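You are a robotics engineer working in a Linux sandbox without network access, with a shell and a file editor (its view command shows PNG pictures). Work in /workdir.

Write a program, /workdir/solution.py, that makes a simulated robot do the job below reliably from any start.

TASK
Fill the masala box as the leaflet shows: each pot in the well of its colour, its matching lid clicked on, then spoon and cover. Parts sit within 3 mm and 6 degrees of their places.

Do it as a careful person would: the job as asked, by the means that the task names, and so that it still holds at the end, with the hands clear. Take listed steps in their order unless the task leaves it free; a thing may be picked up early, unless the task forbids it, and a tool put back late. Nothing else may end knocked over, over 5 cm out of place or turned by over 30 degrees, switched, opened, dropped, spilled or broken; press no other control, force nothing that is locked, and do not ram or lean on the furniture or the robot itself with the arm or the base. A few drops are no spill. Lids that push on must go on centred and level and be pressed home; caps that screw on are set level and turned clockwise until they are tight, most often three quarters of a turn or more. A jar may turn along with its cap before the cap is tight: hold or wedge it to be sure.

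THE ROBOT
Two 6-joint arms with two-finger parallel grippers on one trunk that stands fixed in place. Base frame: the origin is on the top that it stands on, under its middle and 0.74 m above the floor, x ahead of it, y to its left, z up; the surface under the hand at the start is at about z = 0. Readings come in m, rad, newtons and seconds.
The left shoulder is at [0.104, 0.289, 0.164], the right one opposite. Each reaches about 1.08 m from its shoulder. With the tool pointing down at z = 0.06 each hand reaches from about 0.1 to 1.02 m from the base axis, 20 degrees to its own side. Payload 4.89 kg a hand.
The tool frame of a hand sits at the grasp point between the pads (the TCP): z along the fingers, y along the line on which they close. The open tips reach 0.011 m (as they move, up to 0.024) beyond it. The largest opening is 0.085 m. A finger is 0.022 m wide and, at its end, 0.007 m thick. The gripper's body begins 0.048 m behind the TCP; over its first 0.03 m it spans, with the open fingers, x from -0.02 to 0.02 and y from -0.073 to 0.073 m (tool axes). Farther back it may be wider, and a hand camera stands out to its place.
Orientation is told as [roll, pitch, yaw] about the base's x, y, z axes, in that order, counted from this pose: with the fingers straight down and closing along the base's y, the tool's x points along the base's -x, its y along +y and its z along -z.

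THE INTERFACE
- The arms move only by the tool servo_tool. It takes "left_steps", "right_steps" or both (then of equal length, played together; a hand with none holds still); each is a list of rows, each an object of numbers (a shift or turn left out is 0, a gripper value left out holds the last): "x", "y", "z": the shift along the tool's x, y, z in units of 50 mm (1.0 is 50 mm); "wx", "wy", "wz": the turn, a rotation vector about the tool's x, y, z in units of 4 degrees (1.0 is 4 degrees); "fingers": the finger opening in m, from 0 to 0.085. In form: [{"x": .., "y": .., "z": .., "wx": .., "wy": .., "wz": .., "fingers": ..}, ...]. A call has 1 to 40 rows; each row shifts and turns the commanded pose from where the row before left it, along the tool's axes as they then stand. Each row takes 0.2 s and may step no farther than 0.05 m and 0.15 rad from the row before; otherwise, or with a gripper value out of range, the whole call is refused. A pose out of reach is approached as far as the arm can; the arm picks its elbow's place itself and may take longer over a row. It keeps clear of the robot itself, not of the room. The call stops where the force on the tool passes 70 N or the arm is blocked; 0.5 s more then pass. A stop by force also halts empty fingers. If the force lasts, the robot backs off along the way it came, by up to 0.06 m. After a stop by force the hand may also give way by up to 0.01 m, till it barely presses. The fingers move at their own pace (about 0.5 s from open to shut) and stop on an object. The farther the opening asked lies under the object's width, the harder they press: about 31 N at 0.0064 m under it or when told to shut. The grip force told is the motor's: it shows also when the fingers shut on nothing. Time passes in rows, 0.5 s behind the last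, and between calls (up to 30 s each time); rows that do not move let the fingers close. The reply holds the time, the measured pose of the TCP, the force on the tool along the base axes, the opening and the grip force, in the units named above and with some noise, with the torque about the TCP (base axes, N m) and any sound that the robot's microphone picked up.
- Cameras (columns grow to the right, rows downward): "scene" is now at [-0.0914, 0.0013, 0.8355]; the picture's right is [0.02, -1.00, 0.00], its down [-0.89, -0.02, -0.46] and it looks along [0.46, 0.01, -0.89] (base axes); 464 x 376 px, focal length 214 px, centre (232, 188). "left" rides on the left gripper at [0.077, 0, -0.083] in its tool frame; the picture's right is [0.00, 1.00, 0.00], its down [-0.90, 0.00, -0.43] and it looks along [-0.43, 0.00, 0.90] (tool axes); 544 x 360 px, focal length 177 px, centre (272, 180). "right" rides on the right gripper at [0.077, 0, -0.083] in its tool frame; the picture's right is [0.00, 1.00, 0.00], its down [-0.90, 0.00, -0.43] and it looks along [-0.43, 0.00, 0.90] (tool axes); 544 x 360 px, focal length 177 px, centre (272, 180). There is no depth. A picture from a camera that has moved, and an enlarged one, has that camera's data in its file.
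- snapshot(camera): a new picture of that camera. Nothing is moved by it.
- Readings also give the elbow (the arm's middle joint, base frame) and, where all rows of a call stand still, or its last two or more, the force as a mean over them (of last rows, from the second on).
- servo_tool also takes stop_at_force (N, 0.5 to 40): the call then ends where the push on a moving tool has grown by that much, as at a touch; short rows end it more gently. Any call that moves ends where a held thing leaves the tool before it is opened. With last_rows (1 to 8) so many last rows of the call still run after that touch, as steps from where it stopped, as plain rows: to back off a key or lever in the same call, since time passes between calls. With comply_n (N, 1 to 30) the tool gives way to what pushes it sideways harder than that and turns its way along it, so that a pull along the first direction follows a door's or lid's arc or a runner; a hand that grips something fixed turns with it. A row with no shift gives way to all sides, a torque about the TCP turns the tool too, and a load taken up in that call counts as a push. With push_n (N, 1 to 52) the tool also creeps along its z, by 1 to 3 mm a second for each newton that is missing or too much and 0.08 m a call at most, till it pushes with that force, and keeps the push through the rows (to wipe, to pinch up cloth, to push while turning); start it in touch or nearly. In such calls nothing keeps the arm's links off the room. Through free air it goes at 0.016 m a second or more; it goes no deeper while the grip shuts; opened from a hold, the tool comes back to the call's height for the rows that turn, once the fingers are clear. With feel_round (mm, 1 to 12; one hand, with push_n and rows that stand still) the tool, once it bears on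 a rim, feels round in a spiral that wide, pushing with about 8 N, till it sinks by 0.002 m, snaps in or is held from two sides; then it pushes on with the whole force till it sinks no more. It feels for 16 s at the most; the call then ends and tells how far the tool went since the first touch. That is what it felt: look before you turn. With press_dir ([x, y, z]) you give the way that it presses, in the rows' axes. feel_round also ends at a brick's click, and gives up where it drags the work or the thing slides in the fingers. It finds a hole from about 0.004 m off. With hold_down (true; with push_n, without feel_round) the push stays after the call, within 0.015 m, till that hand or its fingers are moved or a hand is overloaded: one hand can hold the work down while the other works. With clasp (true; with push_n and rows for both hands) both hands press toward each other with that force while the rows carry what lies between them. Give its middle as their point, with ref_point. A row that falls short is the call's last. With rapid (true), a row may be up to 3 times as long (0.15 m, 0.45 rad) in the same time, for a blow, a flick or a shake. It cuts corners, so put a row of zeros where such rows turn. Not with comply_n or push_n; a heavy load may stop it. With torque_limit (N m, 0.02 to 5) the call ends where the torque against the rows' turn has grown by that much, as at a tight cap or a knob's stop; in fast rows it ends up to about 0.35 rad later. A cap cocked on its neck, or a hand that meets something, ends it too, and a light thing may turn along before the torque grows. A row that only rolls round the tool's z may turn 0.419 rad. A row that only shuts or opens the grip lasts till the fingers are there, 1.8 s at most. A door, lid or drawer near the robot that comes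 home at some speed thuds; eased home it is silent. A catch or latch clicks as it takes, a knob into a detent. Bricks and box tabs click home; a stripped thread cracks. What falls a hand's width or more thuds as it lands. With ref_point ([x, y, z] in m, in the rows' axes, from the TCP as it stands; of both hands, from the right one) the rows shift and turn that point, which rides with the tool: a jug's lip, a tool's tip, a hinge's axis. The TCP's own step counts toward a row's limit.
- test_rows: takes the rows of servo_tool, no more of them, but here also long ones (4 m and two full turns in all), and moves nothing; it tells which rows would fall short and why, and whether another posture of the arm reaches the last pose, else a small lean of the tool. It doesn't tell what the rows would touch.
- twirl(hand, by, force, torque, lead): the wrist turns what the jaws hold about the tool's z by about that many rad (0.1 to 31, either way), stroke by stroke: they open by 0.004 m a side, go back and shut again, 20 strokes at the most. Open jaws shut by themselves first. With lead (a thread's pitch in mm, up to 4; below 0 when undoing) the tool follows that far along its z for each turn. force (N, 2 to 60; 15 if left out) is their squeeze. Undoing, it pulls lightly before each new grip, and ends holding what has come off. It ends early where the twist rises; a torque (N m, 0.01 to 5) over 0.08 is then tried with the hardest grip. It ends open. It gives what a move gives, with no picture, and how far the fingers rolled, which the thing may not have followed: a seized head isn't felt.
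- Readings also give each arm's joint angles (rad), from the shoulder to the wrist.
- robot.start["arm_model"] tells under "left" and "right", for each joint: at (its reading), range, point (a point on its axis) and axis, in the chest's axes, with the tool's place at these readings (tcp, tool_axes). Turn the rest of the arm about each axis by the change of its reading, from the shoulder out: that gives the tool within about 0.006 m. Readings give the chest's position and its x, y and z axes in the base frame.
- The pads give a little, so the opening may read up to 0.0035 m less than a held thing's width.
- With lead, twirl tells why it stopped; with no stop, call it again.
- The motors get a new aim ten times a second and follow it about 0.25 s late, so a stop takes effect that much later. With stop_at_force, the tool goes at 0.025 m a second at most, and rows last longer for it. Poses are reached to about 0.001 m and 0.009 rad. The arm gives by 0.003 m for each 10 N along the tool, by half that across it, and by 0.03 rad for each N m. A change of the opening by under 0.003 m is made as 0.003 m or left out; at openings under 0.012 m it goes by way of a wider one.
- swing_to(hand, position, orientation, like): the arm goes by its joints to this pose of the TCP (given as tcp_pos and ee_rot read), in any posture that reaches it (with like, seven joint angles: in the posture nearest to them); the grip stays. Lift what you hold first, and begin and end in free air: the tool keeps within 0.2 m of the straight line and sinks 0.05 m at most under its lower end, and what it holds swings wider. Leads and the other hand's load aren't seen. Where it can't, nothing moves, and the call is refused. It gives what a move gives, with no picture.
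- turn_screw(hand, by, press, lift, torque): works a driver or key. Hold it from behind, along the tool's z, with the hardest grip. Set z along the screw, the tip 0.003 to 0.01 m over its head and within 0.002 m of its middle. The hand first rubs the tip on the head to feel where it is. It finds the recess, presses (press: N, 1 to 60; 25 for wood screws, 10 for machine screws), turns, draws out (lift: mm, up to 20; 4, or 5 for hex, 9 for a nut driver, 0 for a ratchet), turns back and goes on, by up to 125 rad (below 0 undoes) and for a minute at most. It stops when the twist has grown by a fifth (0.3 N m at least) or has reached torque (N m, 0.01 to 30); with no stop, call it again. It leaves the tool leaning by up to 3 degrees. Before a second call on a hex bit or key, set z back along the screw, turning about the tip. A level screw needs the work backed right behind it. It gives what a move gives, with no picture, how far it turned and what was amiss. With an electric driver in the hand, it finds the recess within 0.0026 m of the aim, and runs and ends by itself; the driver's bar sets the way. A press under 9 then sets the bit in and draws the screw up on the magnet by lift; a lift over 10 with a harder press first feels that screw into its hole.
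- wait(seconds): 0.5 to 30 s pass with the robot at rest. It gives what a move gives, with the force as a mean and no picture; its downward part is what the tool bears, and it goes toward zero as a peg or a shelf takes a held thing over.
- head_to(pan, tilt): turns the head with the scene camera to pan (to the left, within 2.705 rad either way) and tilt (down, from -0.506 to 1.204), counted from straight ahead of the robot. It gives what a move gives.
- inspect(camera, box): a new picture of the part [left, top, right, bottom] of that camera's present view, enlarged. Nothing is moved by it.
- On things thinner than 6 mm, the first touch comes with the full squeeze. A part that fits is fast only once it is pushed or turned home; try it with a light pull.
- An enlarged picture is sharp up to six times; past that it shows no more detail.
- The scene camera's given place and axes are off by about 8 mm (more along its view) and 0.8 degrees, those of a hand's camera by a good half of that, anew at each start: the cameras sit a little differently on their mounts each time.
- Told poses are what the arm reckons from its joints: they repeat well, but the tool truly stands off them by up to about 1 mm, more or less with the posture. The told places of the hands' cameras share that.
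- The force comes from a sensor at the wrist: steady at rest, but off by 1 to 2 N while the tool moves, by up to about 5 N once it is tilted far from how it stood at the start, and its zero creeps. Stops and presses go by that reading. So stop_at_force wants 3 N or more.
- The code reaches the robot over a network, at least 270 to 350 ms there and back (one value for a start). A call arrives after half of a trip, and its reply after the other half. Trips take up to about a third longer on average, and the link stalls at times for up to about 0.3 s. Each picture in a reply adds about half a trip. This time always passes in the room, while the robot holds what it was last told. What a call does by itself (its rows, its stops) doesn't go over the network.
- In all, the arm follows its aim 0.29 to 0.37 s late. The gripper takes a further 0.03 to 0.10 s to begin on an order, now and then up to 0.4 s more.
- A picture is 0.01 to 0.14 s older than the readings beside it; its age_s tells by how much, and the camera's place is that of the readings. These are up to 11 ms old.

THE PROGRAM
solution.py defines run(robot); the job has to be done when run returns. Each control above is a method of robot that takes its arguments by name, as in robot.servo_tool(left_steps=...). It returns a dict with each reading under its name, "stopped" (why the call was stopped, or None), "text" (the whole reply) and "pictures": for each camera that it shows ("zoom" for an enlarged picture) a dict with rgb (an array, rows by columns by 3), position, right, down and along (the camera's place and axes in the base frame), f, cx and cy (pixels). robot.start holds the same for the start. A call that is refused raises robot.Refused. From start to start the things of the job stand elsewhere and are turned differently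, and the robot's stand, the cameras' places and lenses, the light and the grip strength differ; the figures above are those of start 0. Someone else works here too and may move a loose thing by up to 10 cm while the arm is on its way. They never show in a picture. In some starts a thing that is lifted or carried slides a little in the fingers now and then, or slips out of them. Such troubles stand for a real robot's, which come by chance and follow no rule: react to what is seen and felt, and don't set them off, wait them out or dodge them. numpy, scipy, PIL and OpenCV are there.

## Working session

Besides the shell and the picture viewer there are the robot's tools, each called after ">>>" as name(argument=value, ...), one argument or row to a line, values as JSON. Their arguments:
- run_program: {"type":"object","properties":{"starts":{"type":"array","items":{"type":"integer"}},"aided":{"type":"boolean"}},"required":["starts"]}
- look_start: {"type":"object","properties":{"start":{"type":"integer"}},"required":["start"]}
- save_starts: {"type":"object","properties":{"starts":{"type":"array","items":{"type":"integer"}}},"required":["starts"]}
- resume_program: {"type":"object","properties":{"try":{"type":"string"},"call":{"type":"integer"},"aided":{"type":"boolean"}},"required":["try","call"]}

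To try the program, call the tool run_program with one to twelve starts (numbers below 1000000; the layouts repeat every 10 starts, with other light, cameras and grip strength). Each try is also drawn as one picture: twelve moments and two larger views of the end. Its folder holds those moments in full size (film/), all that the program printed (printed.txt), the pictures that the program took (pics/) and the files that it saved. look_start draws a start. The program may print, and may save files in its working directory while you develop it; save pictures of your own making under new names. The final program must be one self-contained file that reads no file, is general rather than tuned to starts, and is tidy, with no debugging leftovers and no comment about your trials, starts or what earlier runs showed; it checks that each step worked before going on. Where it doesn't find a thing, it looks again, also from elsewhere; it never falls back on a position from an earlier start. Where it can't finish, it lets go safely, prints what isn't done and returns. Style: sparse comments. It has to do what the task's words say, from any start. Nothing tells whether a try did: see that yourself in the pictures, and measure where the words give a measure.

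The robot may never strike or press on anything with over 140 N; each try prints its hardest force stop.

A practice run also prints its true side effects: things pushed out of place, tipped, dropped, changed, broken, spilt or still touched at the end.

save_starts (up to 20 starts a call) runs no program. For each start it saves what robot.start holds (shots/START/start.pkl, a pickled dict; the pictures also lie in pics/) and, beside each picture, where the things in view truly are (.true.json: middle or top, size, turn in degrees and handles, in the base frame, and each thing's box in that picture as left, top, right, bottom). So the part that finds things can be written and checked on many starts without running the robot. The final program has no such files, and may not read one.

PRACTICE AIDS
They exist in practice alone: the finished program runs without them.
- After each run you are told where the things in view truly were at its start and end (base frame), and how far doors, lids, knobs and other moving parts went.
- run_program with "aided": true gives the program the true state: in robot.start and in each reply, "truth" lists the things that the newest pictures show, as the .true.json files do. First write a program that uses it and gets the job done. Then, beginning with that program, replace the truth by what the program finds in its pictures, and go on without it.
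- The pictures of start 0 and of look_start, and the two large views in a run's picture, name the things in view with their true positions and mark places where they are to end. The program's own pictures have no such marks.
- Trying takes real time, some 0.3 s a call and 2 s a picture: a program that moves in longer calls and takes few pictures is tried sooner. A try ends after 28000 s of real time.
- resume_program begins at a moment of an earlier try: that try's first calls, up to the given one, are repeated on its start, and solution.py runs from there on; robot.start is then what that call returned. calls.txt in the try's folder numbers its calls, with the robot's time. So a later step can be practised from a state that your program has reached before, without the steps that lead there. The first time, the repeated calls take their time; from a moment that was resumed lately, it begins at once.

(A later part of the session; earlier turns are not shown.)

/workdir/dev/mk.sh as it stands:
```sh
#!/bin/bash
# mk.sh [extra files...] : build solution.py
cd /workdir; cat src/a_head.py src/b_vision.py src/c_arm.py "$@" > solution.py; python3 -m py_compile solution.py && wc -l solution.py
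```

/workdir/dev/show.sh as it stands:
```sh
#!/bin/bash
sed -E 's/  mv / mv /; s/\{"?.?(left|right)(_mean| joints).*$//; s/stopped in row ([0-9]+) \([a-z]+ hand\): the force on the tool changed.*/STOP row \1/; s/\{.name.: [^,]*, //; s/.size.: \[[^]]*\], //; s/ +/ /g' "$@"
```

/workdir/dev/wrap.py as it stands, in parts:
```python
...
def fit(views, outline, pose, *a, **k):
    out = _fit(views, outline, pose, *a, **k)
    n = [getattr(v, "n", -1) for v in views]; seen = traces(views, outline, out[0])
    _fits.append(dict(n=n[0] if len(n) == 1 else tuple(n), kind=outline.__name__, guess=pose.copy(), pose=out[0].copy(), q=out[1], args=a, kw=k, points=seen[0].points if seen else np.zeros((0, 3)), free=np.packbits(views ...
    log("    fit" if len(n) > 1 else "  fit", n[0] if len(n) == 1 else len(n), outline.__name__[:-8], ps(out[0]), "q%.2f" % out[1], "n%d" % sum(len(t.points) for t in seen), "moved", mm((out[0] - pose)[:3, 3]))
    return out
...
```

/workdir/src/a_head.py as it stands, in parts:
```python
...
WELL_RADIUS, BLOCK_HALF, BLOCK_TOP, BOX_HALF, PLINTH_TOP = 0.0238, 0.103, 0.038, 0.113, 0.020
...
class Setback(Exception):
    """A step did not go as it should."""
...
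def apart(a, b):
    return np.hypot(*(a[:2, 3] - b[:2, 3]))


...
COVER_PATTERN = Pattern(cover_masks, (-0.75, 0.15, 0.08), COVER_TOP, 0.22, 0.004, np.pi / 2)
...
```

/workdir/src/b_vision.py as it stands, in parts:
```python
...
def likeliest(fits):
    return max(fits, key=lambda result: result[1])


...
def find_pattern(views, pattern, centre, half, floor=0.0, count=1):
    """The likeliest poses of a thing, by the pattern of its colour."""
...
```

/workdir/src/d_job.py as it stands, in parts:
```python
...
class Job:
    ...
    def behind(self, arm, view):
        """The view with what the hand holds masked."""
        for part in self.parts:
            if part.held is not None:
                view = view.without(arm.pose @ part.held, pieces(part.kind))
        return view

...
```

```bash
cd /workdir; cat src/d_job.py
```

```text
# The job

class Part:
    def __init__(self, kind, colour=""):
        self.kind, self.colour = kind, colour
        self.seat = frame((*WELLS.get(colour, SLOT if kind is SPOON else (0, 0)), kind.seat))
        self.opening = kind.width + (0.011 if kind in (POT, LID) else 0.016)
        self.pose = None  # where it was last seen
        self.held = None  # its pose in the hand
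        self.seated = None  # its pose in the box
        self.done = False
        self.tried = []

    def __str__(self):
        return f"{self.colour} {self.kind.name}".strip()

    def grasp(self, yaw, lean):
        """The hand that takes the part; if it leans, the part lies near the pads' lower corner."""
        side = np.clip(0.02 * lean, -0.007, 0.007)
        point = apply(self.pose, [self.kind.tips * UP])[0] + (0.011 - abs(side)) * abs(np.sin(lean)) * UP
        return frame(point, yaw, lean) @ frame((-side, 0, tip_reach(self.kind.width)))

    def surroundings(self, pose, margin):
        return apply(pose, drum(self.kind.radius + margin, self.kind.height))


def approach(hand):
    """From where the part is looked at, down to where it is taken."""
    return [raised(hand, 0.022) @ frame(0.05 * UP), raised(hand, 0.022), hand]


class Job:
    def __init__(self, robot):
        self.robot = robot
        self.left, self.right = Arm(robot, "left"), Arm(robot, "right")
        self.pots, self.lids = ({colour: Part(kind, colour) for colour in WELLS} for kind in (POT, LID))
        self.spoon, self.cover = Part(SPOON), Part(COVER)
        self.small = [*self.pots.values(), *self.lids.values(), self.spoon]
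        self.parts = [*self.small, self.cover]
        self.box = self.tray = self.cover_place = None

    def do(self):
        self.persist(self.glance)
        self.park(self.left)
        self.persist(self.adjust, self.right)
        self.park(self.right)
        self.persist(self.adjust, self.left)
        self.persist(self.fill)
        self.park(self.left)
        self.persist(self.bring, self.right, self.cover)
        self.park(self.right)

    @staticmethod
    def persist(step, *arguments, times=6):
        for attempt in range(times):
            try:
                return step(attempt, *arguments)
            except Setback:
                if attempt == times - 1:
                    raise

    def park(self, arm):
        x, y = self.cover_place[:2, 3] if arm is self.right else arm.foot
        arm.travel(frame((max(x, 0.38), y, 0.42)), 0.25)

    # Finding things

    def box_outline(self, eye):
        return box_outline(eye, [part for part in self.small[:-1] if part.seated is not None])

    def glance(self, attempt):
        """Find the box and the cover roughly with the head's camera."""
        picture = self.robot.start["pictures"]["scene"]
        if attempt:
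            for arm in (self.left, self.right):
                arm.travel(frame((0.36 + 0.03 * attempt, 0.85 * arm.foot[1], 0.5)), 0.3)
            self.robot.head_to(pan=0.1 * attempt * (-1) ** attempt, tilt=1.1)
            picture = self.robot.snapshot(camera="scene")["pictures"]["scene"]
        views = [View(picture, Camera())]
        self.box, score = likeliest(fit(views, box_outline, pose, (0.006, 0.006, 0, 0, 0, 0.06), 0.003)
                                    for pose in find_pattern(views, BOX_PATTERN, (0.3, 0), 0.45, count=2))
        if score < SURE:
            raise Setback("the box was not found")
        balance(views, self.box)
        self.cover_place, score = likeliest(fit(views, cover_outline, pose, (0.009, 0.009, 0, 0, 0, 0.08), 0.003)
                                            for pose in find_pattern(views, COVER_PATTERN, (0.3, -0.3), 0.4, count=3))
        if score < 0.3 or apart(self.cover_place, self.box) < 2 * BLOCK_HALF:
            raise Setback("the cover was not found")

    def behind(self, arm, view):
        """The view with what the hand holds masked."""
        for part in self.parts:
            if part.held is not None:
                view = view.without(arm.pose @ part.held, pieces(part.kind))
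        return view

    def seek(self, arm, outline, last, name):
        """Find the box or the cover near where it was."""
        for yaw, ahead in ((0, 0.04), (0.8, 0.08), (-0.8, 0.08), (0, -0.02)):
            hand = frame((*last[:2, 3], 0.24), yaw, 0.15) @ frame((ahead, 0, 0))
            if arm.suits(hand):
                arm.travel(hand, 0.2)
                views = [self.behind(arm, arm.look())]
                pose, _ = fit(views, outline, last, (0.12, 0.12, 0, 0, 0, 0.16), 0.004)
                pose, score = fit(views, outline, pose, (0.003, 0.003, 0, 0, 0, 0.02), 0.0015)
                if score > SURE:
                    return pose
        raise Setback(f"the {name} was not found")

    def follow_box(self, arm, view):
        """Confirm the box's pose in this view, or else find it anew."""
        box, score = fit([view], self.box_outline, self.box, (0.003, 0.003, 0, 0, 0, 0.01))
        self.box = box if score > SURE else self.seek(arm, self.box_outline, self.box, "box")
        for part in self.parts:
            if part.seated is not None:
                part.pose = self.box @ part.seated
        return score > SURE

    def adjust(self, attempt, arm):
        """Calibrate a hand's camera on the box."""
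        self.box = self.seek(arm, box_outline, self.box, "box")
        views, poses = [], []
        for yaw, side, z in ((1.0, 0.04, 0.17), (1.0, -0.04, 0.13), (0, 0, 0.15), (-1.1, -0.04, 0.17), (-1.1, 0.04, 0.13)):
            hand = frame((*self.box[:2, 3], z), arm.sign * yaw) @ frame((0.02, side, 0))
            if arm.suits(hand):
                arm.travel(hand)
                views.append(arm.look(apply(self.box, drum(0.15, BLOCK_TOP))))
                poses.append(fit(views[-1:], box_outline, self.box, (0.016, 0.016, 0, 0, 0, 0.04), 0.002, (2, 3, 4))[0])
        if len(views) >= 3:
            box = calibrate(views, poses)
            scores = [support([view], box_outline, box) for view in views]
            if min(scores) > max(SURE, 0.8 * max(scores)):
                self.box = box
                balance(views, box)
                return
        arm.camera.mount = np.eye(4)
        raise Setback(f"the {arm.side} camera's views of the box do not agree")

    def survey(self, part):
        """Look over the table for all the small parts that are not in the box."""
        arm, views = self.left, []
        fan = [(-1.3, 0.24, 0.35), (-0.6, 0.24, 0.35), (0.25, 0.24, 0.35), (0.05, 0.42, 0.1), (-0.5, 0.42, 0.1)]
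        for swing in (0, -0.25, 0.25):
            hands = [frame((*arm.foot, 0.19), bearing + swing) @ frame((radius, 0, 0), lean=lean)
                     for bearing, radius, lean in fan]
            if swing:
                hands = [hand for hand in hands if hand[0, 3] < self.far_edge() - 0.05 or hand[1, 3] > arm.foot[1]]
                hands += [frame((*self.box[:2, 3], 0.19), 3 * swing, 0.1) @ frame((0.03, 0, 0))]
            for hand in hands:
                if arm.can_go([hand]):
                    arm.travel(hand, fingers=0.085)
                    views.append(arm.look(apply(hand @ arm.EYE, [(-0.3, -0.27, 0.27), (0.3, 0.1, 0.27)])))
            self.take_stock(views)
            if part.pose is not None:
                return
        raise Setback(f"the {part} was not found")

    def take_stock(self, views):
        area = (0.28, 0.2), 0.45
        tray, score = likeliest(fit(views, tray_outline, pose, (0.006, 0.006, 0, 0, 0, 0.05), 0.002)
                                for pose in find_pattern(views, TRAY_PATTERN, *area, count=2))
        self.tray = tray if score > SURE else self.tray
        loose = [part for part in self.small if part.seated is None]
        for part in loose:
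            part.pose = None
        found = []
        for kind in (POT, LID):
            for pose in find_rounds(views, kind, *area, 0.002, 14) if any(part.kind is kind for part in loose) else ():
                if not square(*relative(self.box, pose)[:2, 3], BOX_HALF):
                    found.append((*fit(views, kind.outline, pose, (0.002, 0.002), 0.0015, (2,)), kind))
        kept = []
        for pose, score, kind in sorted(found, key=lambda item: -item[1]):
            if score > 0.3 and -0.003 < pose[2, 3] < 0.008 and all(apart(pose, other[0]) > 0.04 for other in kept):
                kept.append((pose, score, kind, colour_gaps(views, kind, pose)))
        merit = np.array([[max(0, score - gaps[part.colour]) if kind is part.kind else 0
                           for _, score, kind, gaps in kept] for part in loose]).reshape(len(loose), -1)
        for row, column in zip(*linear_sum_assignment(-merit)):
            if merit[row, column] > 0.15:
                loose[row].pose = kept[column][0]
        if self.spoon in loose:
            pose, score = likeliest(fit(views, spoon_outline, pose @ frame(yaw=turn), (0.006, 0.003, 0, 0, 0, 0.08), 0.0015, (2,))
                                    for pose in find_pattern(views, SPOON_PATTERN, *area, 0.002, 3) for turn in (0, np.pi))
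            self.spoon.pose = pose if score > SURE else None

    # Planning

    def far_edge(self):
        if self.tray is None:
            return self.box[0, 3] + 0.18
        return max(apply(self.tray, tray_outline(None)[:, :3])[:, 0].max(), self.box[0, 3] + BOX_HALF)

    def obstacles(self, part):
        """Points on top of everything but this part, and on the leaflet that leans behind the work."""
        box = [slab(BLOCK_HALF, BLOCK_TOP, 0.006), rectangle(BOX_HALF, PLINTH_TOP, 0.005)[:, :3],
               rectangle(SLOT_HALF, RAIL_TOP, 0.004, SLOT)[:, :3]]
        y, z = ground((self.box[1, 3], 0), 0.3, 0.015).reshape(-1, 2).T
        clouds = [apply(self.box, np.vstack(box)), np.c_[self.far_edge() + 0.015 + 0.2 * z, y, z][z >= 0]]
        if self.tray is not None:
            clouds += [apply(self.tray, rectangle(np.subtract(TRAY_HALF, inset), TRAY_RIM, 0.003)[:, :3])
                       for inset in (0, 0.004)]
        return np.vstack(clouds + [apply(other.pose, roof(other.kind)) for other in self.parts
                                   if other is not part and other.pose is not None])

    def choose(self, arm, part, ways):
        """Of these ways for the hand, the handiest with room round it that the arm can follow."""
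        points = self.obstacles(part)

        def cost(way):
            hand, posture = way[-1], arm.posture(way[-1])
            room = min(clearance(pose, (part.opening, part.kind.width), points) for pose in way)
            repeats = sum(apart(hand, old) < 0.02 and abs(wrap(heading(hand) - heading(old))) < 0.3 for old in part.tried)
            return (400 * max(0, 0.005 - room) + 1.2 * tilt(hand) + 20 * max(0, 0.285 - np.linalg.norm(posture[:2]))
                    + 0.15 * abs(heading(hand)) + 0.05 * abs(posture[3] - arm.posture(arm.pose)[3]) + 0.7 * repeats)

        ways = [way for way in ways if all(map(arm.suits, way))]
        for way in sorted(ways, key=cost)[:30]:
            if arm.can_go(way):
                part.tried.append(way[-1])
                return way[-1]
        raise Setback(f"no way to reach with the {part}")

    def seatings(self, part, held):
        """The hand's poses that put a part in its seat."""
        turns = np.arange(part.kind.turns) * 2 * np.pi / part.kind.turns
        return [self.box @ part.seat @ frame(yaw=turn) @ np.linalg.inv(held) for turn in turns]

    @staticmethod
    def hover(part, hand):
        """From where both the held part and its seat are seen."""
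        ahead = 0 if part.kind is COVER else 0.055
        return shifted(hand, frame(yaw=heading(hand))[:3, :3] @ (ahead, 0, CARRY - part.kind.seat))

    # Handling

    def fill(self, attempt):
        for part in self.small:
            if part.seated is None:
                self.persist(self.bring, self.left, part)
            if not part.done:
                self.persist(self.click, self.left, part, times=3)

    def bring(self, attempt, arm, part):
        try:
            if part.held is None:
                self.pick(arm, part)
            self.place(arm, part)
        except Setback:
            self.withdraw(arm, part)
            raise

    def withdraw(self, arm, part):
        if part.held is not None and not self.holds(arm, part):
            part.held = part.pose = None
        elif part.held is None and 0.004 < arm.gap < part.opening - 0.003:
            arm.grip(part.opening)
        if arm.pose[2, 3] < 0.12:
            arm.move(*approach(arm.aim)[1::-1], step=0.02)

    @staticmethod
    def holds(arm, part):
        return abs(arm.gap - part.kind.width) < 0.004

    def spot(self, arm, part, span):
        """Look closely at a part that lies where it was last seen."""
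        kind = part.kind
        views = [arm.look(part.surroundings(part.pose, span + 0.008))]
        turn = 0 if kind in (POT, LID) else span / kind.radius
        pose, score = fit(views, kind.outline, part.pose, (span, span, 0, 0, 0, turn), max(0.001, span / 6), (2,))
        if part.colour and score > SURE:
            gaps = colour_gaps(views, kind, pose)
            score *= gaps[part.colour] < min(gaps.values()) + 0.1
        part.pose = pose if score > SURE else None
        if part.pose is None:
            raise Setback(f"the {part} is not where it was")

    def pick(self, arm, part):
        kind = part.kind
        if part.pose is None and kind is COVER:
            part.pose = self.cover_place = self.seek(arm, cover_outline, self.cover_place, "cover")
        elif part.pose is None:
            self.survey(part)
        count = {POT: 36, LID: 36, SPOON: 2, COVER: 4}[kind]
        hands = [part.grasp(heading(part.pose) + turn * 2 * np.pi / count, lean)
                 for turn in range(count) for lean in (0, 0.17, 0.33, 0.46, 0.58, -0.17, -0.33)]
        hands = [hand for hand in hands if arm.suits(hand)
                 and any(map(arm.suits, self.seatings(part, relative(hand, part.pose))))]
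        hand = self.choose(arm, part, [approach(hand) for hand in hands])
        yaw, lean = heading(hand), arm.posture(hand)[4]
        arm.travel(approach(hand)[0], fingers=part.opening)
        self.spot(arm, part, 0.006)
        _, above, hand = approach(part.grasp(yaw, lean))
        arm.reach(above, stop_at_force=5)
        arm.move(hand, step=0.003, stop_at_force=4)
        if arm.pose[2, 3] > hand[2, 3] + 0.002:
            raise Setback(f"the fingers met something beside the {part}")
        self.spot(arm, part, 0.003)
        held = relative(arm.pose, turned_to(part.pose, yaw) if part.colour else part.pose)
        arm.grip(0)
        if not self.holds(arm, part):
            part.pose = None
            raise Setback(f"the fingers missed the {part}")
        part.held, part.tried = shifted(held, (0, -held[1, 3], 0)), []
        arm.reach(*approach(arm.aim)[1::-1], step=0.02)

    def weigh_up(self, arm, part, view):
        """See how the part lies in the fingers."""
        pose = arm.pose @ part.held
        if part.kind is COVER:
            fits = [fit([view], cover_outline, pose, (0.004, 0.002, 0, 0.02, 0.06, 0.04), 0.002, (2,))]
        else:
            loose = (1,) if part.colour else (1, 5)
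            fits = [fit([view], part.kind.outline, pose, spans, step, loose) for spans, step in
                    (((0.001, 0, 0.001, 0, 0.02), 0.001), ((0.009, 0, 0.009, 0, 0.3), 0.0015))]
        pose, score = likeliest(fits)
        if not self.holds(arm, part) or score < 0.3:
            raise Setback(f"the {part} was not seen in the fingers")
        part.held = relative(arm.pose, pose)

    def place(self, arm, part):
        kind = part.kind
        hand = self.choose(arm, part, [[self.hover(part, hand), hand] for hand in self.seatings(part, part.held)])
        home = relative(self.box, hand @ part.held)
        hover = self.hover(part, hand)
        arm.travel(hover, hover[2, 3])
        view = arm.look(np.vstack([part.surroundings(arm.pose @ part.held, 0.01),
                                   apply(self.box @ home, drum(0.07, 0.02))]))
        self.weigh_up(arm, part, view)
        view = self.behind(arm, view)
        if not self.follow_box(arm, view):
            raise Setback("the box has moved")
        seat = self.box @ home
        if kind is LID:
            pot = self.pots[part.colour]
            pose, score = fit([view], pot_outline, pot.pose, (0.002, 0.002), loose=(2,))
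            if score < SURE:
                raise Setback(f"the {pot} was not seen in its well")
            seat[:2, 3] = pose[:2, 3]
        hand = seat @ np.linalg.inv(part.held)
        arm.reach(raised(hand, CARRY - kind.seat), step=0.03)
        self.lower(arm, part, hand)
        part.pose, part.held = arm.pose @ part.held, None
        arm.grip(part.opening)
        arm.reach(*approach(arm.aim)[1::-1], step=0.03)
        self.examine(arm, part)

    def lower(self, arm, part, hand):
        """Set the held part into its seat; where it stands on the rim, feel round for the way in."""
        kind = part.kind
        arm.move(raised(hand, -0.002), step=0.002 if kind is LID else 0.003, stop_at_force=5 if kind is LID else 7)
        for last in (False, True):
            if not self.holds(arm, part):
                raise Setback(f"the {part} slipped out")
            if arm.pose[2, 3] < hand[2, 3] + kind.astray:
                return
            view = arm.look(part.surroundings(arm.pose @ part.held, 0.07))
            self.weigh_up(arm, part, view)
            height = (arm.pose @ part.held)[2, 3]
            if height < kind.seat + kind.astray:
                return
            rim = {LID: POT.seat + POT.height, SPOON: RAIL_TOP}.get(kind, BLOCK_TOP)
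            if last or height > rim + 0.003 or support([self.behind(arm, view)], self.box_outline, self.box) < 0.3:
                raise Setback(f"the {part} did not go in")
            down = [float(value) for value in -arm.pose[2, :3] * TOOL_AXES]
            arm.play([{}] * 3, push_n=8, feel_round=4, press_dir=down)

    def examine(self, arm, part):
        """See from above whether the part sits in its seat."""
        kind = part.kind
        last = relative(self.box, part.pose)
        view = arm.look(part.surroundings(part.pose, 0 if kind is COVER else 0.06))
        masked = view.without(part.pose, pieces(kind))
        if not self.follow_box(arm, masked):
            part.pose = self.box @ last
            arm.travel(approach(part.grasp(0, 0))[0])
            view = arm.look(part.surroundings(part.pose, 0.02))
        home = self.box @ part.seat
        home = turned_to(home, heading(part.pose)) if part.colour else max(
            (home @ frame(yaw=turn * 2 * np.pi / kind.turns) for turn in range(kind.turns)),
            key=lambda pose: np.cos(heading(pose) - heading(part.pose)))
        turn = 0 if part.colour else 0.003 / kind.radius
        pose, score = fit([view], kind.outline, home, (0.003, 0.003, 0.002, 0, 0, turn), loose=(3, 4) if kind is not SPOON else (4,))
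        miss = offset(home, pose)
        if score > SURE and np.linalg.norm(miss[:2]) < 0.0026 and abs(miss[2]) < 0.0025 and np.linalg.norm(miss[3:]) < 0.07:
            part.pose, part.seated, part.done = pose, relative(self.box, pose), kind is not LID
            return
        pose, score = fit([view], kind.outline, self.box @ last, (0.008, 0.008, 0.008, 0.1, 0.1, turn), 0.002)
        part.pose, part.seated = pose if score > SURE else None, None
        raise Setback(f"the {part} does not sit in its place")

    def click(self, attempt, arm, lid):
        """Press a lid home with the shut finger tips."""
        top = frame(lid.pose[:3, 3] + (LID.height + tip_reach(0)) * UP)
        if attempt or tilt(arm.pose) > 0.05:
            hand = self.choose(arm, lid, [approach(top @ frame(yaw=turn)) for turn in np.arange(-3, 3.1, 0.5)])
            arm.travel(approach(hand)[0], fingers=lid.opening)
            self.examine(arm, lid)
        top = frame((*lid.pose[:2, 3], LID.seat + LID.height + tip_reach(0)), heading(arm.pose))
        arm.reach(raised(top, 0.02), fingers=0)
        arm.heard = ""
        touched = arm.move(raised(top, -0.004), step=0.002, stop_at_force=3)
        if touched and abs(arm.pose[2, 3] - top[2, 3]) < 0.0025:
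            arm.play([{"z": 0.04}] * (6 + 2 * attempt) + [{}] * 3)
        arm.move(raised(arm.pose, 0.05))
        if "snap" not in arm.heard:
            raise Setback(f"the {lid} did not click")
        lid.done = True

    def give_up(self):
        for arm in (self.left, self.right):
            for part in self.parts:
                if part.held is not None and (part.kind is COVER) == (arm is self.right):
                    if part.pose is not None:
                        hand = part.pose @ np.linalg.inv(part.held)
                        arm.move(*arm.route(raised(hand, CARRY), hand[2, 3] + CARRY))
                    arm.move(raised(arm.pose, -arm.pose[2, 3]), step=0.003, stop_at_force=6)
                    arm.grip(part.opening)
            arm.move(raised(arm.pose, max(0, 0.2 - arm.pose[2, 3])))


def run(robot):
    job = Job(robot)
    try:
        job.do()
    except (Setback, robot.Refused) as reason:
        job.give_up()
        print(f"Stopped: {reason}. Not done: {', '.join(str(part) for part in job.parts if not part.done) or 'nothing'}.")
    else:
        print("The box is filled and covered.")
```

```bash
cd /workdir; python3 - <<'E'
p='src/d_job.py'; s=open(p).read()
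old=s[s.index("        self.cover_place, score = likeliest(fit(views, cover_outline"):s.index("    def behind(self")]
new='''        fits = [fit(views, cover_outline, pose, (0.009, 0.009, 0, 0, 0, 0.08), 0.003)
                for pose in find_pattern(views, COVER_PATTERN, (0.3, -0.3), 0.4, count=4)]
        self.cover_place, score = likeliest((pose, score * (apart(pose, self.box) > 2 * BLOCK_HALF)) for pose, score in fits)
        if score < 0.3:
            raise Setback("the cover was not found")

'''
s=s.replace(old,new); open(p,'w').write(s)
E
dev/mk.sh src/d_job.py dev/wrap.py; cat dev/t7.py; nproc; free -g
```

```text
1177 solution.py
from vw import *
class Rb:
    def snapshot(s,**k): raise Setback('x')
for s in range(20):
    rb=Rb(); rb.start=pickle.load(open(f'../shots/{s}/start.pkl','rb')); j=Job(rb)
    T=pickle.load(open(f'../runs/006_start{s%10}/log.pkl','rb'))[-1]; t=time.time()
    try: j.glance(0); e=''
    except Setback as x: e=x
    v=[View(rb.start['pictures']['scene'],Camera())]
    print(s,mm(j.box[:2,3]-T['masala box base']['centre'][:2]),'%.2f'%support(v,box_outline,j.box),mm(j.cover_place[:2,3]-T['masala box cover']['centre'][:2]),'%.2f'%support(v,cover_outline,j.cover_place),e,'%.1f'%(time.time()-t),end=' | ')
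2
               total        used        free      shared  buff/cache   available
Mem:               3           0           3           0           0           3
Swap:              0           0           0
```

>>> run_program(
  starts=[0,1,3],
  aided=true,
)

```text
start 0: the program ran to its end; ended at 2305 s after 1323 calls; force stops 0; side effects: none; picture: runs/014_start0/film.png
truly, at the start (base frame, m): masala box base middle [0.331, -0.008, 0.022], turned -178.0 degrees; turmeric pot middle [0.459, 0.329, 0.027], turned -90.0 degrees; chilli pot middle [0.388, 0.407, 0.027], turned -90.0 degrees; fenugreek pot middle [0.459, 0.173, 0.027], turned -90.0 degrees; cumin pot middle [0.388, 0.251, 0.027], turned -90.0 degrees; mustard pot middle [0.459, 0.407, 0.027], turned -90.0 degrees; salt pot middle [0.388, 0.329, 0.027], turned -90.0 degrees; rock salt pot middle [0.459, 0.251, 0.027], turned -90.0 degrees; wooden spice spoon middle [0.282, 0.407, 0.011], turned 0.0 degrees; masala box cover middle [0.354, -0.297, 0.042], turned -90.0 degrees; yellow spice lid middle [0.247, 0.251, 0.01], turned 90.0 degrees; red spice lid middle [0.318, 0.173, 0.01], turned 90.0 degrees; green spice lid middle [0.388, 0.173, 0.01], turned 90.0 degrees; black spice lid middle [0.318, 0.251, 0.01], turned 90.0 degrees; white spice lid middle [0.249, 0.163, 0.01], turned -84.0 degrees; pink spice lid middle [0.284, 0.337, 0.01], turned -117.0 degrees
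truly, at the end (base frame, m): masala box base middle [0.331, -0.009, 0.022], turned -179.0 degrees; turmeric pot middle [0.399, -0.077, 0.043], turned -89.0 degrees; chilli pot middle [0.333, -0.08, 0.043], turned -84.0 degrees; fenugreek pot middle [0.266, -0.082, 0.043], turned -85.0 degrees; cumin pot middle [0.398, -0.012, 0.043], turned -134.0 degrees; mustard pot middle [0.332, -0.013, 0.043], turned -134.0 degrees; salt pot middle [0.266, -0.014, 0.043], turned -119.0 degrees; rock salt pot middle [0.396, 0.053, 0.043], turned -130.0 degrees; wooden spice spoon middle [0.282, 0.407, 0.011], turned 0.0 degrees; masala box cover middle [0.354, -0.297, 0.042], turned -90.0 degrees; yellow spice lid middle [0.399, -0.077, 0.063], turned 101.0 degrees; red spice lid middle [0.333, -0.08, 0.063], turned 41.0 degrees; green spice lid middle [0.266, -0.082, 0.063], turned -5.0 degrees; brown spice lid middle [0.398, -0.012, 0.064], turned 79.0 degrees; black spice lid middle [0.318, 0.251, 0.01], turned 90.0 degrees; white spice lid middle [0.249, 0.163, 0.01], turned -84.0 degrees
Stopped: the brown lid was not found. Not done: brown lid, black lid, white lid, pink lid, spoon, cover.

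start 1: the program ran to its end; ended at 148 s after 75 calls; force stops 0; side effects: none; picture: runs/014_start1/film.png
truly, at the start (base frame, m): masala box base middle [0.208, -0.109, 0.022], turned 96.0 degrees; turmeric pot middle [0.409, 0.279, 0.027], turned -90.0 degrees; chilli pot middle [0.338, 0.357, 0.027], turned -90.0 degrees; fenugreek pot middle [0.409, 0.123, 0.027], turned -90.0 degrees; cumin pot middle [0.338, 0.201, 0.027], turned -90.0 degrees; mustard pot middle [0.425, 0.366, 0.027], turned -42.0 degrees; salt pot middle [0.338, 0.279, 0.027], turned -90.0 degrees; rock salt pot middle [0.409, 0.201, 0.027], turned -90.0 degrees; wooden spice spoon middle [0.251, 0.352, 0.011], turned -1.0 degrees; masala box cover middle [0.34, -0.457, 0.042], turned 96.0 degrees; yellow spice lid middle [0.197, 0.201, 0.01], turned 90.0 degrees; red spice lid middle [0.268, 0.123, 0.01], turned 90.0 degrees; green spice lid middle [0.338, 0.123, 0.01], turned 90.0 degrees; brown spice lid middle [0.074, 0.272, 0.006], turned -175.0 degrees; black spice lid middle [0.268, 0.201, 0.01], turned 90.0 degrees; white spice lid middle [0.197, 0.123, 0.01], turned 90.0 degrees
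truly, at the end (base frame, m): masala box base middle [0.208, -0.109, 0.022], turned 96.0 degrees; turmeric pot middle [0.409, 0.279, 0.027], turned -90.0 degrees; chilli pot middle [0.338, 0.357, 0.027], turned -90.0 degrees; fenugreek pot middle [0.409, 0.123, 0.027], turned -90.0 degrees; cumin pot middle [0.338, 0.201, 0.027], turned -90.0 degrees; mustard pot middle [0.425, 0.366, 0.027], turned -42.0 degrees; salt pot middle [0.338, 0.279, 0.027], turned -90.0 degrees; rock salt pot middle [0.409, 0.201, 0.027], turned -90.0 degrees; wooden spice spoon middle [0.251, 0.352, 0.011], turned -1.0 degrees; masala box cover middle [0.34, -0.457, 0.042], turned 96.0 degrees; yellow spice lid middle [0.197, 0.201, 0.01], turned 90.0 degrees; red spice lid middle [0.268, 0.123, 0.01], turned 90.0 degrees; green spice lid middle [0.338, 0.123, 0.01], turned 90.0 degrees; brown spice lid middle [0.074, 0.272, 0.006], turned -175.0 degrees; black spice lid middle [0.268, 0.201, 0.01], turned 90.0 degrees; white spice lid middle [0.197, 0.123, 0.01], turned 90.0 degrees
Stopped: the right camera's views of the box do not agree. Not done: yellow pot, red pot, green pot, brown pot, black pot, white pot, pink pot, yellow lid, red lid, green lid, brown lid, black lid, white lid, pink lid, spoon, cover.

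start 3: the program ran to its end; ended at 1302 s after 648 calls; force stops 0; side effects: none; picture: runs/014_start3/film.png
truly, at the start (base frame, m): masala box base middle [0.291, 0.089, 0.022], turned -86.0 degrees; turmeric pot middle [0.45, 0.435, 0.027], turned -89.0 degrees; chilli pot middle [0.378, 0.512, 0.027], turned -89.0 degrees; fenugreek pot middle [0.454, 0.279, 0.027], turned -89.0 degrees; cumin pot middle [0.382, 0.356, 0.027], turned -89.0 degrees; mustard pot middle [0.449, 0.513, 0.027], turned -89.0 degrees; salt pot middle [0.38, 0.434, 0.027], turned -89.0 degrees; rock salt pot middle [0.452, 0.357, 0.027], turned -89.0 degrees; wooden spice spoon middle [0.272, 0.509, 0.011], turned 1.0 degrees; masala box cover middle [0.276, -0.201, 0.042], turned -78.0 degrees; yellow spice lid middle [0.24, 0.353, 0.01], turned 91.0 degrees; red spice lid middle [0.313, 0.276, 0.01], turned 91.0 degrees; green spice lid middle [0.383, 0.278, 0.01], turned 91.0 degrees; brown spice lid middle [0.165, 0.514, 0.006], turned -151.0 degrees; black spice lid middle [0.311, 0.354, 0.01], turned 91.0 degrees; white spice lid middle [0.242, 0.275, 0.01], turned 91.0 degrees
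truly, at the end (base frame, m): masala box base middle [0.276, 0.099, 0.022], turned -84.0 degrees; turmeric pot middle [0.338, 0.174, 0.043], turned 176.0 degrees; chilli pot middle [0.378, 0.512, 0.027], turned -89.0 degrees; fenugreek pot middle [0.454, 0.279, 0.027], turned -89.0 degrees; cumin pot middle [0.382, 0.356, 0.027], turned -89.0 degrees; mustard pot middle [0.449, 0.513, 0.027], turned -89.0 degrees; salt pot middle [0.38, 0.434, 0.027], turned -89.0 degrees; rock salt pot middle [0.452, 0.357, 0.027], turned -89.0 degrees; wooden spice spoon middle [0.272, 0.509, 0.011], turned 1.0 degrees; masala box cover middle [0.276, -0.201, 0.042], turned -78.0 degrees; yellow spice lid middle [0.24, 0.353, 0.01], turned 91.0 degrees; red spice lid middle [0.313, 0.276, 0.01], turned 91.0 degrees; green spice lid middle [0.383, 0.278, 0.01], turned 91.0 degrees; brown spice lid middle [0.165, 0.514, 0.006], turned -151.0 degrees; black spice lid middle [0.311, 0.354, 0.01], turned 91.0 degrees; white spice lid middle [0.242, 0.275, 0.01], turned 91.0 degrees
Stopped: the yellow pot does not sit in its place. Not done: yellow pot, red pot, green pot, brown pot, black pot, white pot, pink pot, yellow lid, red lid, green lid, brown lid, black lid, white lid, pink lid, spoon, cover.
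```

```bash
cd /workdir; wc -l runs/014_*/dev.txt; grep -E "SETBACK" runs/014_start0/dev.txt | sed 's/^\[[0-9]* [0-9]*s\]//' | sort | uniq -c; grep -E "SETBACK|==|SEATED|calib" runs/014_start0/dev.txt | head -90 | cut -c1-150
```

```text
  1918 runs/014_start0/dev.txt
    99 runs/014_start1/dev.txt
   968 runs/014_start3/dev.txt
  2985 total
      1  SETBACK the brown lid does not sit in its place
      2  SETBACK the brown lid is not where it was
     22  SETBACK the brown lid was not found
     11  SETBACK the left hand did not arrive (out of reach)
      1  SETBACK the pink pot is not where it was
      1  SETBACK the yellow lid does not sit in its place
[1 4s] == adjust 0
[13 25s]  calib right (0.2,-2.4,1.0,-6.6,9.1,-0.3) (331.2,-8.7,0.0)y-178.4 t0.0 [ 4.8   0.32 -0.47]
[14 30s] == adjust 0
[26 52s]  calib left (1.1,-2.3,-4.0,2.7,1.7,-2.4) (331.3,-9.4,0.0)y-178.5 t0.0 [ 4.9   0.28 -0.43]
[26 52s] == bring 0 yellow pot
[26 52s] == survey yellow pot
[57 106s]  SEATED yellow pot (-1.1,0.1,-0.3) y179.7 t0.6
[57 106s] == bring 0 red pot
[75 159s]  SEATED red pot (-0.7,1.4,0.1) y-175.4 t1.0
[75 159s] == bring 0 green pot
[91 190s]  SEATED green pot (-1.4,1.3,-0.6) y-179.9 t1.2
[91 190s] == bring 0 brown pot
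[107 220s]  SEATED brown pot (-0.9,-0.8,1.0) y134.8 t1.3
[107 220s] == bring 0 black pot
[123 252s]  SEATED black pot (-1.2,-0.8,0.7) y134.8 t2.0
[123 252s] == bring 0 white pot
[139 282s]  SEATED white pot (-1.5,-1.8,0.0) y150.0 t2.9
[139 282s] == bring 0 pink pot
[145 294s] SETBACK the pink pot is not where it was
[146 296s] == bring 1 pink pot
[146 296s] == survey pink pot
[177 350s]  SEATED pink pot (-1.0,0.5,-0.3) y134.9 t1.0
[177 350s] == bring 0 yellow lid
[193 379s] SETBACK the yellow lid does not sit in its place
[193 379s] == bring 1 yellow lid
[209 408s]  SEATED yellow lid (0.0,-1.3,-0.9) y-150.0 t3.7
[209 408s] == click 0 yellow lid
[212 412s]  SEATED yellow lid (-0.5,-0.7,-0.0) y-150.0 t0.3
[216 422s] == bring 0 red lid
[232 451s]  SEATED red lid (-1.5,1.2,0.5) y-179.7 t0.2
[232 451s] == click 0 red lid
[236 461s] == bring 0 green lid
[254 501s]  SEATED green lid (0.6,1.6,-0.5) y136.6 t0.3
[254 501s] == click 0 green lid
[258 511s] == bring 0 brown lid
[276 542s] SETBACK the brown lid does not sit in its place
[276 542s] == bring 1 brown lid
[279 547s] SETBACK the brown lid is not where it was
[279 547s] == bring 2 brown lid
[279 547s] == survey brown lid
[296 578s] SETBACK the left hand did not arrive (out of reach)
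[297 580s] == bring 3 brown lid
[299 583s] SETBACK the left hand did not arrive (out of reach)
[300 585s] == bring 4 brown lid
[302 588s] SETBACK the left hand did not arrive (out of reach)
[303 590s] == bring 5 brown lid
[305 593s] SETBACK the left hand did not arrive (out of reach)
[306 595s] == bring 0 brown lid
[308 598s] SETBACK the left hand did not arrive (out of reach)
[309 600s] == bring 1 brown lid
[311 602s] SETBACK the left hand did not arrive (out of reach)
[312 604s] == bring 2 brown lid
[314 607s] SETBACK the left hand did not arrive (out of reach)
[315 609s] == bring 3 brown lid
[317 612s] SETBACK the left hand did not arrive (out of reach)
[318 614s] == bring 4 brown lid
[320 617s] SETBACK the left hand did not arrive (out of reach)
[321 619s] == bring 5 brown lid
[323 622s] SETBACK the left hand did not arrive (out of reach)
[324 624s] == bring 0 brown lid
[326 627s] SETBACK the left hand did not arrive (out of reach)
[327 629s] == bring 1 brown lid
[330 632s] SETBACK the brown lid is not where it was
[331 635s] == bring 2 brown lid
[331 635s] == survey brown lid
[376 704s] SETBACK the brown lid was not found
[376 704s] == bring 3 brown lid
[376 704s] == survey brown lid
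[421 781s] SETBACK the brown lid was not found
[421 781s] == bring 4 brown lid
[421 781s] == survey brown lid
[466 856s] SETBACK the brown lid was not found
[466 856s] == bring 5 brown lid
[466 856s] == survey brown lid
[511 931s] SETBACK the brown lid was not found
[511 931s] == bring 0 brown lid
[511 931s] == survey brown lid
[556 1007s] SETBACK the brown lid was not found
[556 1007s] == bring 1 brown lid
[556 1007s] == survey brown lid
[601 1083s] SETBACK the brown lid was not found
[601 1083s] == bring 2 brown lid
[601 1083s] == survey brown lid
[646 1158s] SETBACK the brown lid was not found
[646 1158s] == bring 3 brown lid
[646 1158s] == survey brown lid
[691 1234s] SETBACK the brown lid was not found
[691 1234s] == bring 4 brown lid
[691 1234s] == survey brown lid
[736 1310s] SETBACK the brown lid was not found
```

View /workdir/runs/014_start0/film.png

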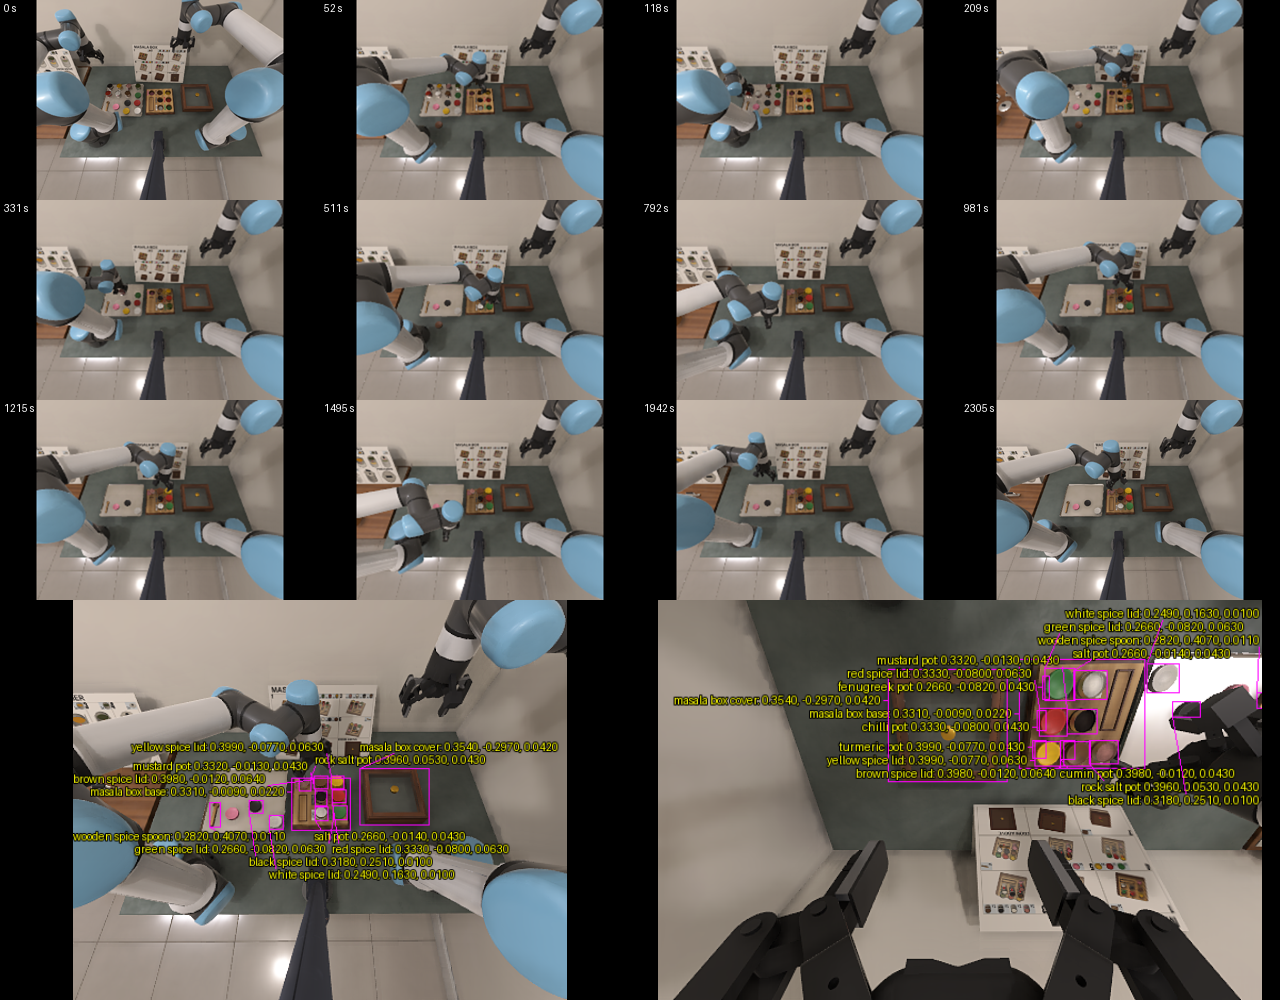

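```bash
cd /workdir; awk -F'[][ ]' '$2>=57 && $2<=75' runs/014_start0/dev.txt | dev/show.sh | cut -c1-200; echo ....; awk -F'[][ ]' '$2>=177 && $2<=216' runs/014_start0/dev.txt | dev/show.sh | cut -c1-200
```

```text
[57 106s] fit 57 box (331.2,-9.4,0.0)y-178.5 t0.0 q0.87 n111 moved (-0.0,-0.1,0.0)
[57 106s] fit 57 pot (400.1,-77.7,19.7)y1.3 t0.6 q0.66 n127 moved (1.1,-0.1,-0.3)
[57 106s] SEATED yellow pot (-1.1,0.1,-0.3) y179.7 t0.6
[57 106s] == bring 0 red pot
[58 106s] chose 0s (389.3,405.2,50.6)y0.0 t0.0 room (12.5) r (329.7)
[59 112s] mv l 16 (386.3,406.0,122.1) -0.00 -0.00 0.00 F [0.4, -0.4, 0.2] gap 0.0569 0.0 
[60 112s] fit 60 pot (388.3,405.6,4.4)y0.0 t0.0 q0.77 n130 moved (-0.9,0.4,1.4)
[61 116s] mv l 1 stop_at_force=5 (387.8,406.7,74.9) 0.00 -0.00 0.00 F [0.1, 0.2, 0.2] gap 0.0569 0.0 
[62 118s] mv l 8 stop_at_force=4 (387.6,406.6,52.2) 0.00 -0.00 0.00 F [0.3, 0.1, 0.2] gap 0.0569 0.1 
[63 118s] fit 63 pot (388.3,405.6,3.8)y0.0 t0.0 q0.80 n129 moved (-0.1,-0.0,-0.6)
[64 121s] mv l 1 (387.6,406.5,52.5) 0.00 -0.01 0.00 F [0.3, 0.1, 0.6] gap 0.046 30.7 
[65 123s] mv l 5 (387.4,406.8,124.2) -0.00 -0.00 0.00 F [-0.2, 0.6, -0.8] gap 0.046 30.6 
[66 123s] chose 0s (332.7,-79.3,67.6)y1.7 t0.3 room (7.9) r (568.1)
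[67 128s] mv l 16 (389.1,-76.1,130.9) -0.00 -0.00 0.04 F [-0.2, 0.2, -0.4] gap 0.046 31.0 
[68 128s] fit 68 pot (389.8,-77.7,82.3)y1.8 t0.2 q0.68 n105 moved (-0.2,-0.2,-0.2)
[68 128s] fit 68 pot (389.7,-77.8,82.4)y1.8 t0.2 q0.68 n105 moved (-0.3,-0.2,-0.1)
[68 128s] held (-0.0,-0.1,-47.8)y-0.1 t0.4
[68 128s] fit 68 box (331.2,-9.4,0.0)y-178.4 t0.0 q0.84 n204 moved (-0.0,-0.0,0.0)
[69 130s] mv l 2 (333.3,-77.6,131.0) 0.00 -0.01 0.03 F [1.0, -0.1, -0.2] gap 0.046 30.9 
[70 135s] mv l 22 stop_at_force=7 (333.0,-78.1,83.8) 0.00 -0.00 0.03 F [-3.1, -0.1, -1.4] gap 0.046 30.7 STOP touch 
[71 135s] fit 71 pot (333.3,-79.6,35.8)y1.7 t0.3 q0.76 n104 moved (-0.1,-0.1,0.3)
[71 135s] fit 71 pot (333.3,-79.6,35.8)y1.7 t0.3 q0.76 n104 moved (-0.2,-0.1,0.3)
[71 135s] held (-0.2,-0.2,-47.5)y-0.1 t0.5
[72 155s] mv l 3 push_n=8 feel_round=4 press_dir=[0. 0. 1.] (333.0,-79.8,68.0) -0.00 -0.02 0.11 F [2.1, 1.7, 4.7] gap 0.046 30.5 {'the left tool went since the first touch': '[-0.0001, -0.0017, -0.000
[73 157s] mv l 1 (333.0,-79.7,67.9) -0.00 -0.02 0.11 F [-0.1, 0.5, 0.1] gap 0.0569 0.1 
[74 159s] mv l 3 (330.4,-79.6,137.2) -0.01 -0.01 0.11 F [0.0, 0.2, -0.3] gap 0.0569 0.1 
[75 159s] fit 75 box (332.1,-10.7,0.0)y-178.7 t0.0 q0.83 n138 moved (1.0,-1.3,0.0)
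[75 159s] fit 75 pot (334.4,-82.1,20.1)y5.9 t1.0 q0.65 n130 moved (0.8,-1.4,0.1)
[75 159s] SEATED red pot (-0.7,1.4,0.1) y-175.4 t1.0
[75 159s] == bring 0 green pot
....
[177 350s] fit 177 box (331.9,-10.4,0.0)y-178.7 t0.0 q0.67 n86 moved (-0.2,0.2,0.0)
[177 350s] fit 177 pot (397.5,52.5,19.7)y-43.8 t1.0 q0.58 n128 moved (1.0,-0.5,-0.3)
[177 350s] SEATED pink pot (-1.0,0.5,-0.3) y134.9 t1.0
[177 350s] == bring 0 yellow lid
[178 350s] chose 0s (247.8,249.3,27.6)y0.0 t9.7 room (20.2) r (285.5)
[179 355s] mv l 10 (254.6,249.8,99.9) -0.00 0.17 0.01 F [0.4, 0.6, 0.2] gap 0.0636 0.0 
[180 355s] fit 180 lid (248.1,249.3,3.4)y0.0 t0.0 q0.76 n103 moved (0.4,0.1,-0.2)
[181 358s] mv l 2 stop_at_force=5 (247.9,250.0,50.4) -0.00 0.17 0.01 F [0.5, 0.8, 0.1] gap 0.0636 0.1 
[182 361s] mv l 8 stop_at_force=4 (248.0,250.1,28.5) -0.00 0.17 0.01 F [0.6, 0.5, -0.3] gap 0.0636 0.1 
[183 361s] fit 183 lid (248.0,249.4,4.2)y0.0 t0.0 q0.78 n107 moved (-0.1,0.1,0.7)
[184 364s] mv l 1 (248.0,250.1,28.6) -0.00 0.17 0.00 F [0.8, 0.4, 0.1] gap 0.0528 30.7 
[185 366s] mv l 5 (256.4,250.3,100.0) -0.00 0.17 0.00 F [0.3, 0.7, -0.6] gap 0.0528 30.7 
[186 366s] chose 0s (399.9,-79.2,81.7)y-28.4 t9.7 room (3.4) r (640.1)
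[187 370s] mv l 14 (448.8,-103.7,108.4) -0.01 0.17 -0.50 F [0.5, 0.8, -0.2] gap 0.0528 31.0 
[188 370s] fit 188 lid (448.1,-105.0,84.7)y-28.9 t0.2 q0.69 n85 moved (-0.5,0.0,0.8)
[188 370s] fit 188 lid (449.2,-105.6,82.1)y-28.9 t13.9 q0.73 n68 moved (0.7,-0.5,-1.8)
[188 370s] held (4.6,-0.1,-25.0)y-0.4 t23.6
[188 370s] fit 188 box (332.2,-10.4,0.0)y-178.8 t0.0 q0.69 n114 moved (0.3,0.0,0.0)
[188 370s] fit 188 pot (400.1,-78.8,19.4)y1.0 t0.6 q0.73 n96 moved (-0.7,0.3,-0.3)
[189 372s] mv l 2 (405.2,-80.3,108.7) -0.00 0.41 -0.50 F [0.7, 2.1, -0.3] gap 0.0528 30.6 
[190 376s] mv l 14 stop_at_force=5 (406.2,-80.7,82.3) -0.00 0.41 -0.50 F [0.3, 2.7, 1.2] gap 0.0528 30.3 STOP touch 
[191 378s] mv l 1 (405.9,-80.1,82.2) -0.00 0.41 -0.50 F [0.8, 2.1, 0.1] gap 0.0636 0.2 
[192 379s] mv l 3 (423.0,-89.0,150.5) -0.00 0.41 -0.50 F [0.7, 1.9, -1.0] gap 0.0636 0.0 
[193 379s] fit 193 box (332.5,-10.6,0.0)y-178.8 t0.0 q0.67 n108 moved (0.3,-0.1,0.0)
[193 379s] fit 193 lid (400.1,-79.4,58.1)y-29.0 t4.1 q0.73 n88 moved (0.2,-0.3,0.1)
[193 379s] fit 193 lid (402.1,-80.2,59.0)y-27.8 t14.2 q0.73 n88 moved (0.4,-0.5,2.3)
[193 379s] SETBACK the yellow lid does not sit in its place
[193 379s] == bring 1 yellow lid
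[194 379s] chose 1s (401.6,-79.9,81.4)y-7.8 t0.0 room (3.0) r (605.6)
[195 384s] mv l 6 (401.3,-78.0,154.6) -0.00 -0.00 -0.13 F [0.4, -0.6, -0.2] gap 0.0636 0.0 
[196 384s] fit 196 lid (399.9,-79.5,58.9)y-27.8 t14.2 q0.59 n88 moved (-2.2,0.6,-0.1)
[197 387s] mv l 2 stop_at_force=5 (399.4,-77.4,103.9) -0.00 0.00 -0.13 F [0.2, 0.2, 0.2] gap 0.0636 0.0 
[198 390s] mv l 8 stop_at_force=4 (399.2,-77.1,81.4) -0.00 0.00 -0.13 F [-0.3, 0.1, 0.0] gap 0.0636 0.0 
[199 390s] fit 199 lid (398.3,-78.7,58.1)y-27.8 t14.2 q0.52 n105 moved (-1.6,0.8,-0.7)
[200 393s] mv l 1 (399.3,-77.1,81.8) -0.00 0.00 -0.13 F [0.1, -0.1, 0.4] gap 0.0528 30.5 
[201 395s] mv l 5 (399.2,-77.3,153.4) -0.00 0.00 -0.13 F [-0.2, -0.1, -0.3] gap 0.0528 30.6 
[202 395s] chose 0s (406.4,-77.2,79.7)y31.9 t14.1 room (3.4) r (629.7)
[203 399s] mv l 12 (452.5,-46.0,105.4) 0.07 0.23 0.56 F [0.6, 0.2, 0.1] gap 0.0528 30.7 
[204 399s] fit 204 lid (449.0,-48.9,79.5)y31.4 t1.8 q0.60 n83 moved (2.4,0.7,-3.2)
[204 399s] fit 204 lid (449.7,-48.3,78.6)y31.4 t4.5 q0.60 n81 moved (3.1,1.2,-4.0)
[204 399s] held (2.8,-0.8,-25.8)y0.7 t18.3
[204 399s] fit 204 box (332.3,-10.4,0.0)y-178.7 t0.0 q0.66 n142 moved (-0.2,0.2,0.0)
[204 399s] fit 204 pot (401.4,-79.0,19.7)y1.1 t0.6 q0.69 n96 moved (0.4,-0.1,-0.0)
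[205 401s] mv l 2 (405.9,-75.4,108.9) 0.08 0.31 0.56 F [1.1, 0.7, -0.4] gap 0.0528 30.9 
[206 405s] mv l 14 stop_at_force=5 (405.7,-75.1,83.4) 0.08 0.31 0.56 F [0.3, 0.2, 2.9] gap 0.0528 30.7 
[207 406s] mv l 1 (405.7,-74.9,82.3) 0.08 0.31 0.56 F [0.9, 0.5, -0.2] gap 0.0636 0.1 
[208 408s] mv l 3 (421.4,-69.9,152.3) 0.08 0.31 0.56 F [0.3, 0.2, -0.4] gap 0.0636 0.0 
[209 408s] fit 209 box (332.4,-10.2,0.0)y-178.7 t0.0 q0.67 n109 moved (0.1,0.2,0.0)
[209 408s] fit 209 lid (400.0,-77.4,57.1)y31.3 t3.7 q0.73 n88 moved (-0.0,1.3,-0.9)
[209 408s] SEATED yellow lid (0.0,-1.3,-0.9) y-150.0 t3.7
[209 408s] == click 0 yellow lid
[210 408s] chose 0s (400.0,-77.4,93.3)y0.0 t0.0 room (7.4) r (602.5)
[211 412s] mv l 10 (400.5,-75.3,166.0) -0.00 -0.00 0.01 F [0.4, 0.3, -0.4] gap 0.0636 0.1 
[212 412s] fit 212 box (331.9,-10.5,0.0)y-178.7 t0.0 q0.67 n90 moved (-0.5,-0.2,0.0)
[212 412s] fit 212 lid (400.0,-78.2,58.0)y31.3 t0.3 q0.70 n109 moved (0.5,0.7,-0.0)
[212 412s] SEATED yellow lid (-0.5,-0.7,-0.0) y-150.0 t0.3
[213 415s] mv l 2 (399.5,-76.8,114.6) -0.00 0.00 0.01 F [0.1, 0.2, 0.6] gap 0.0 24.7 
[214 418s] mv l 12 stop_at_force=3 (399.5,-76.5,94.0) -0.00 0.00 0.01 F [0.2, -0.2, 1.2] gap 0.0 21.1 STOP touch 
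[215 421s] mv l 9 (400.3,-77.0,92.3) -0.01 -0.00 0.01 F [-3.7, 1.4, 23.1] gap 0.0 20.7 {'heard': 'snap'}
[216 422s] mv l 2 (399.2,-76.7,132.3) -0.00 0.00 0.01 F [0.7, 0.2, -0.4] gap 0.0 24.6 
[216 422s] == bring 0 red lid
```

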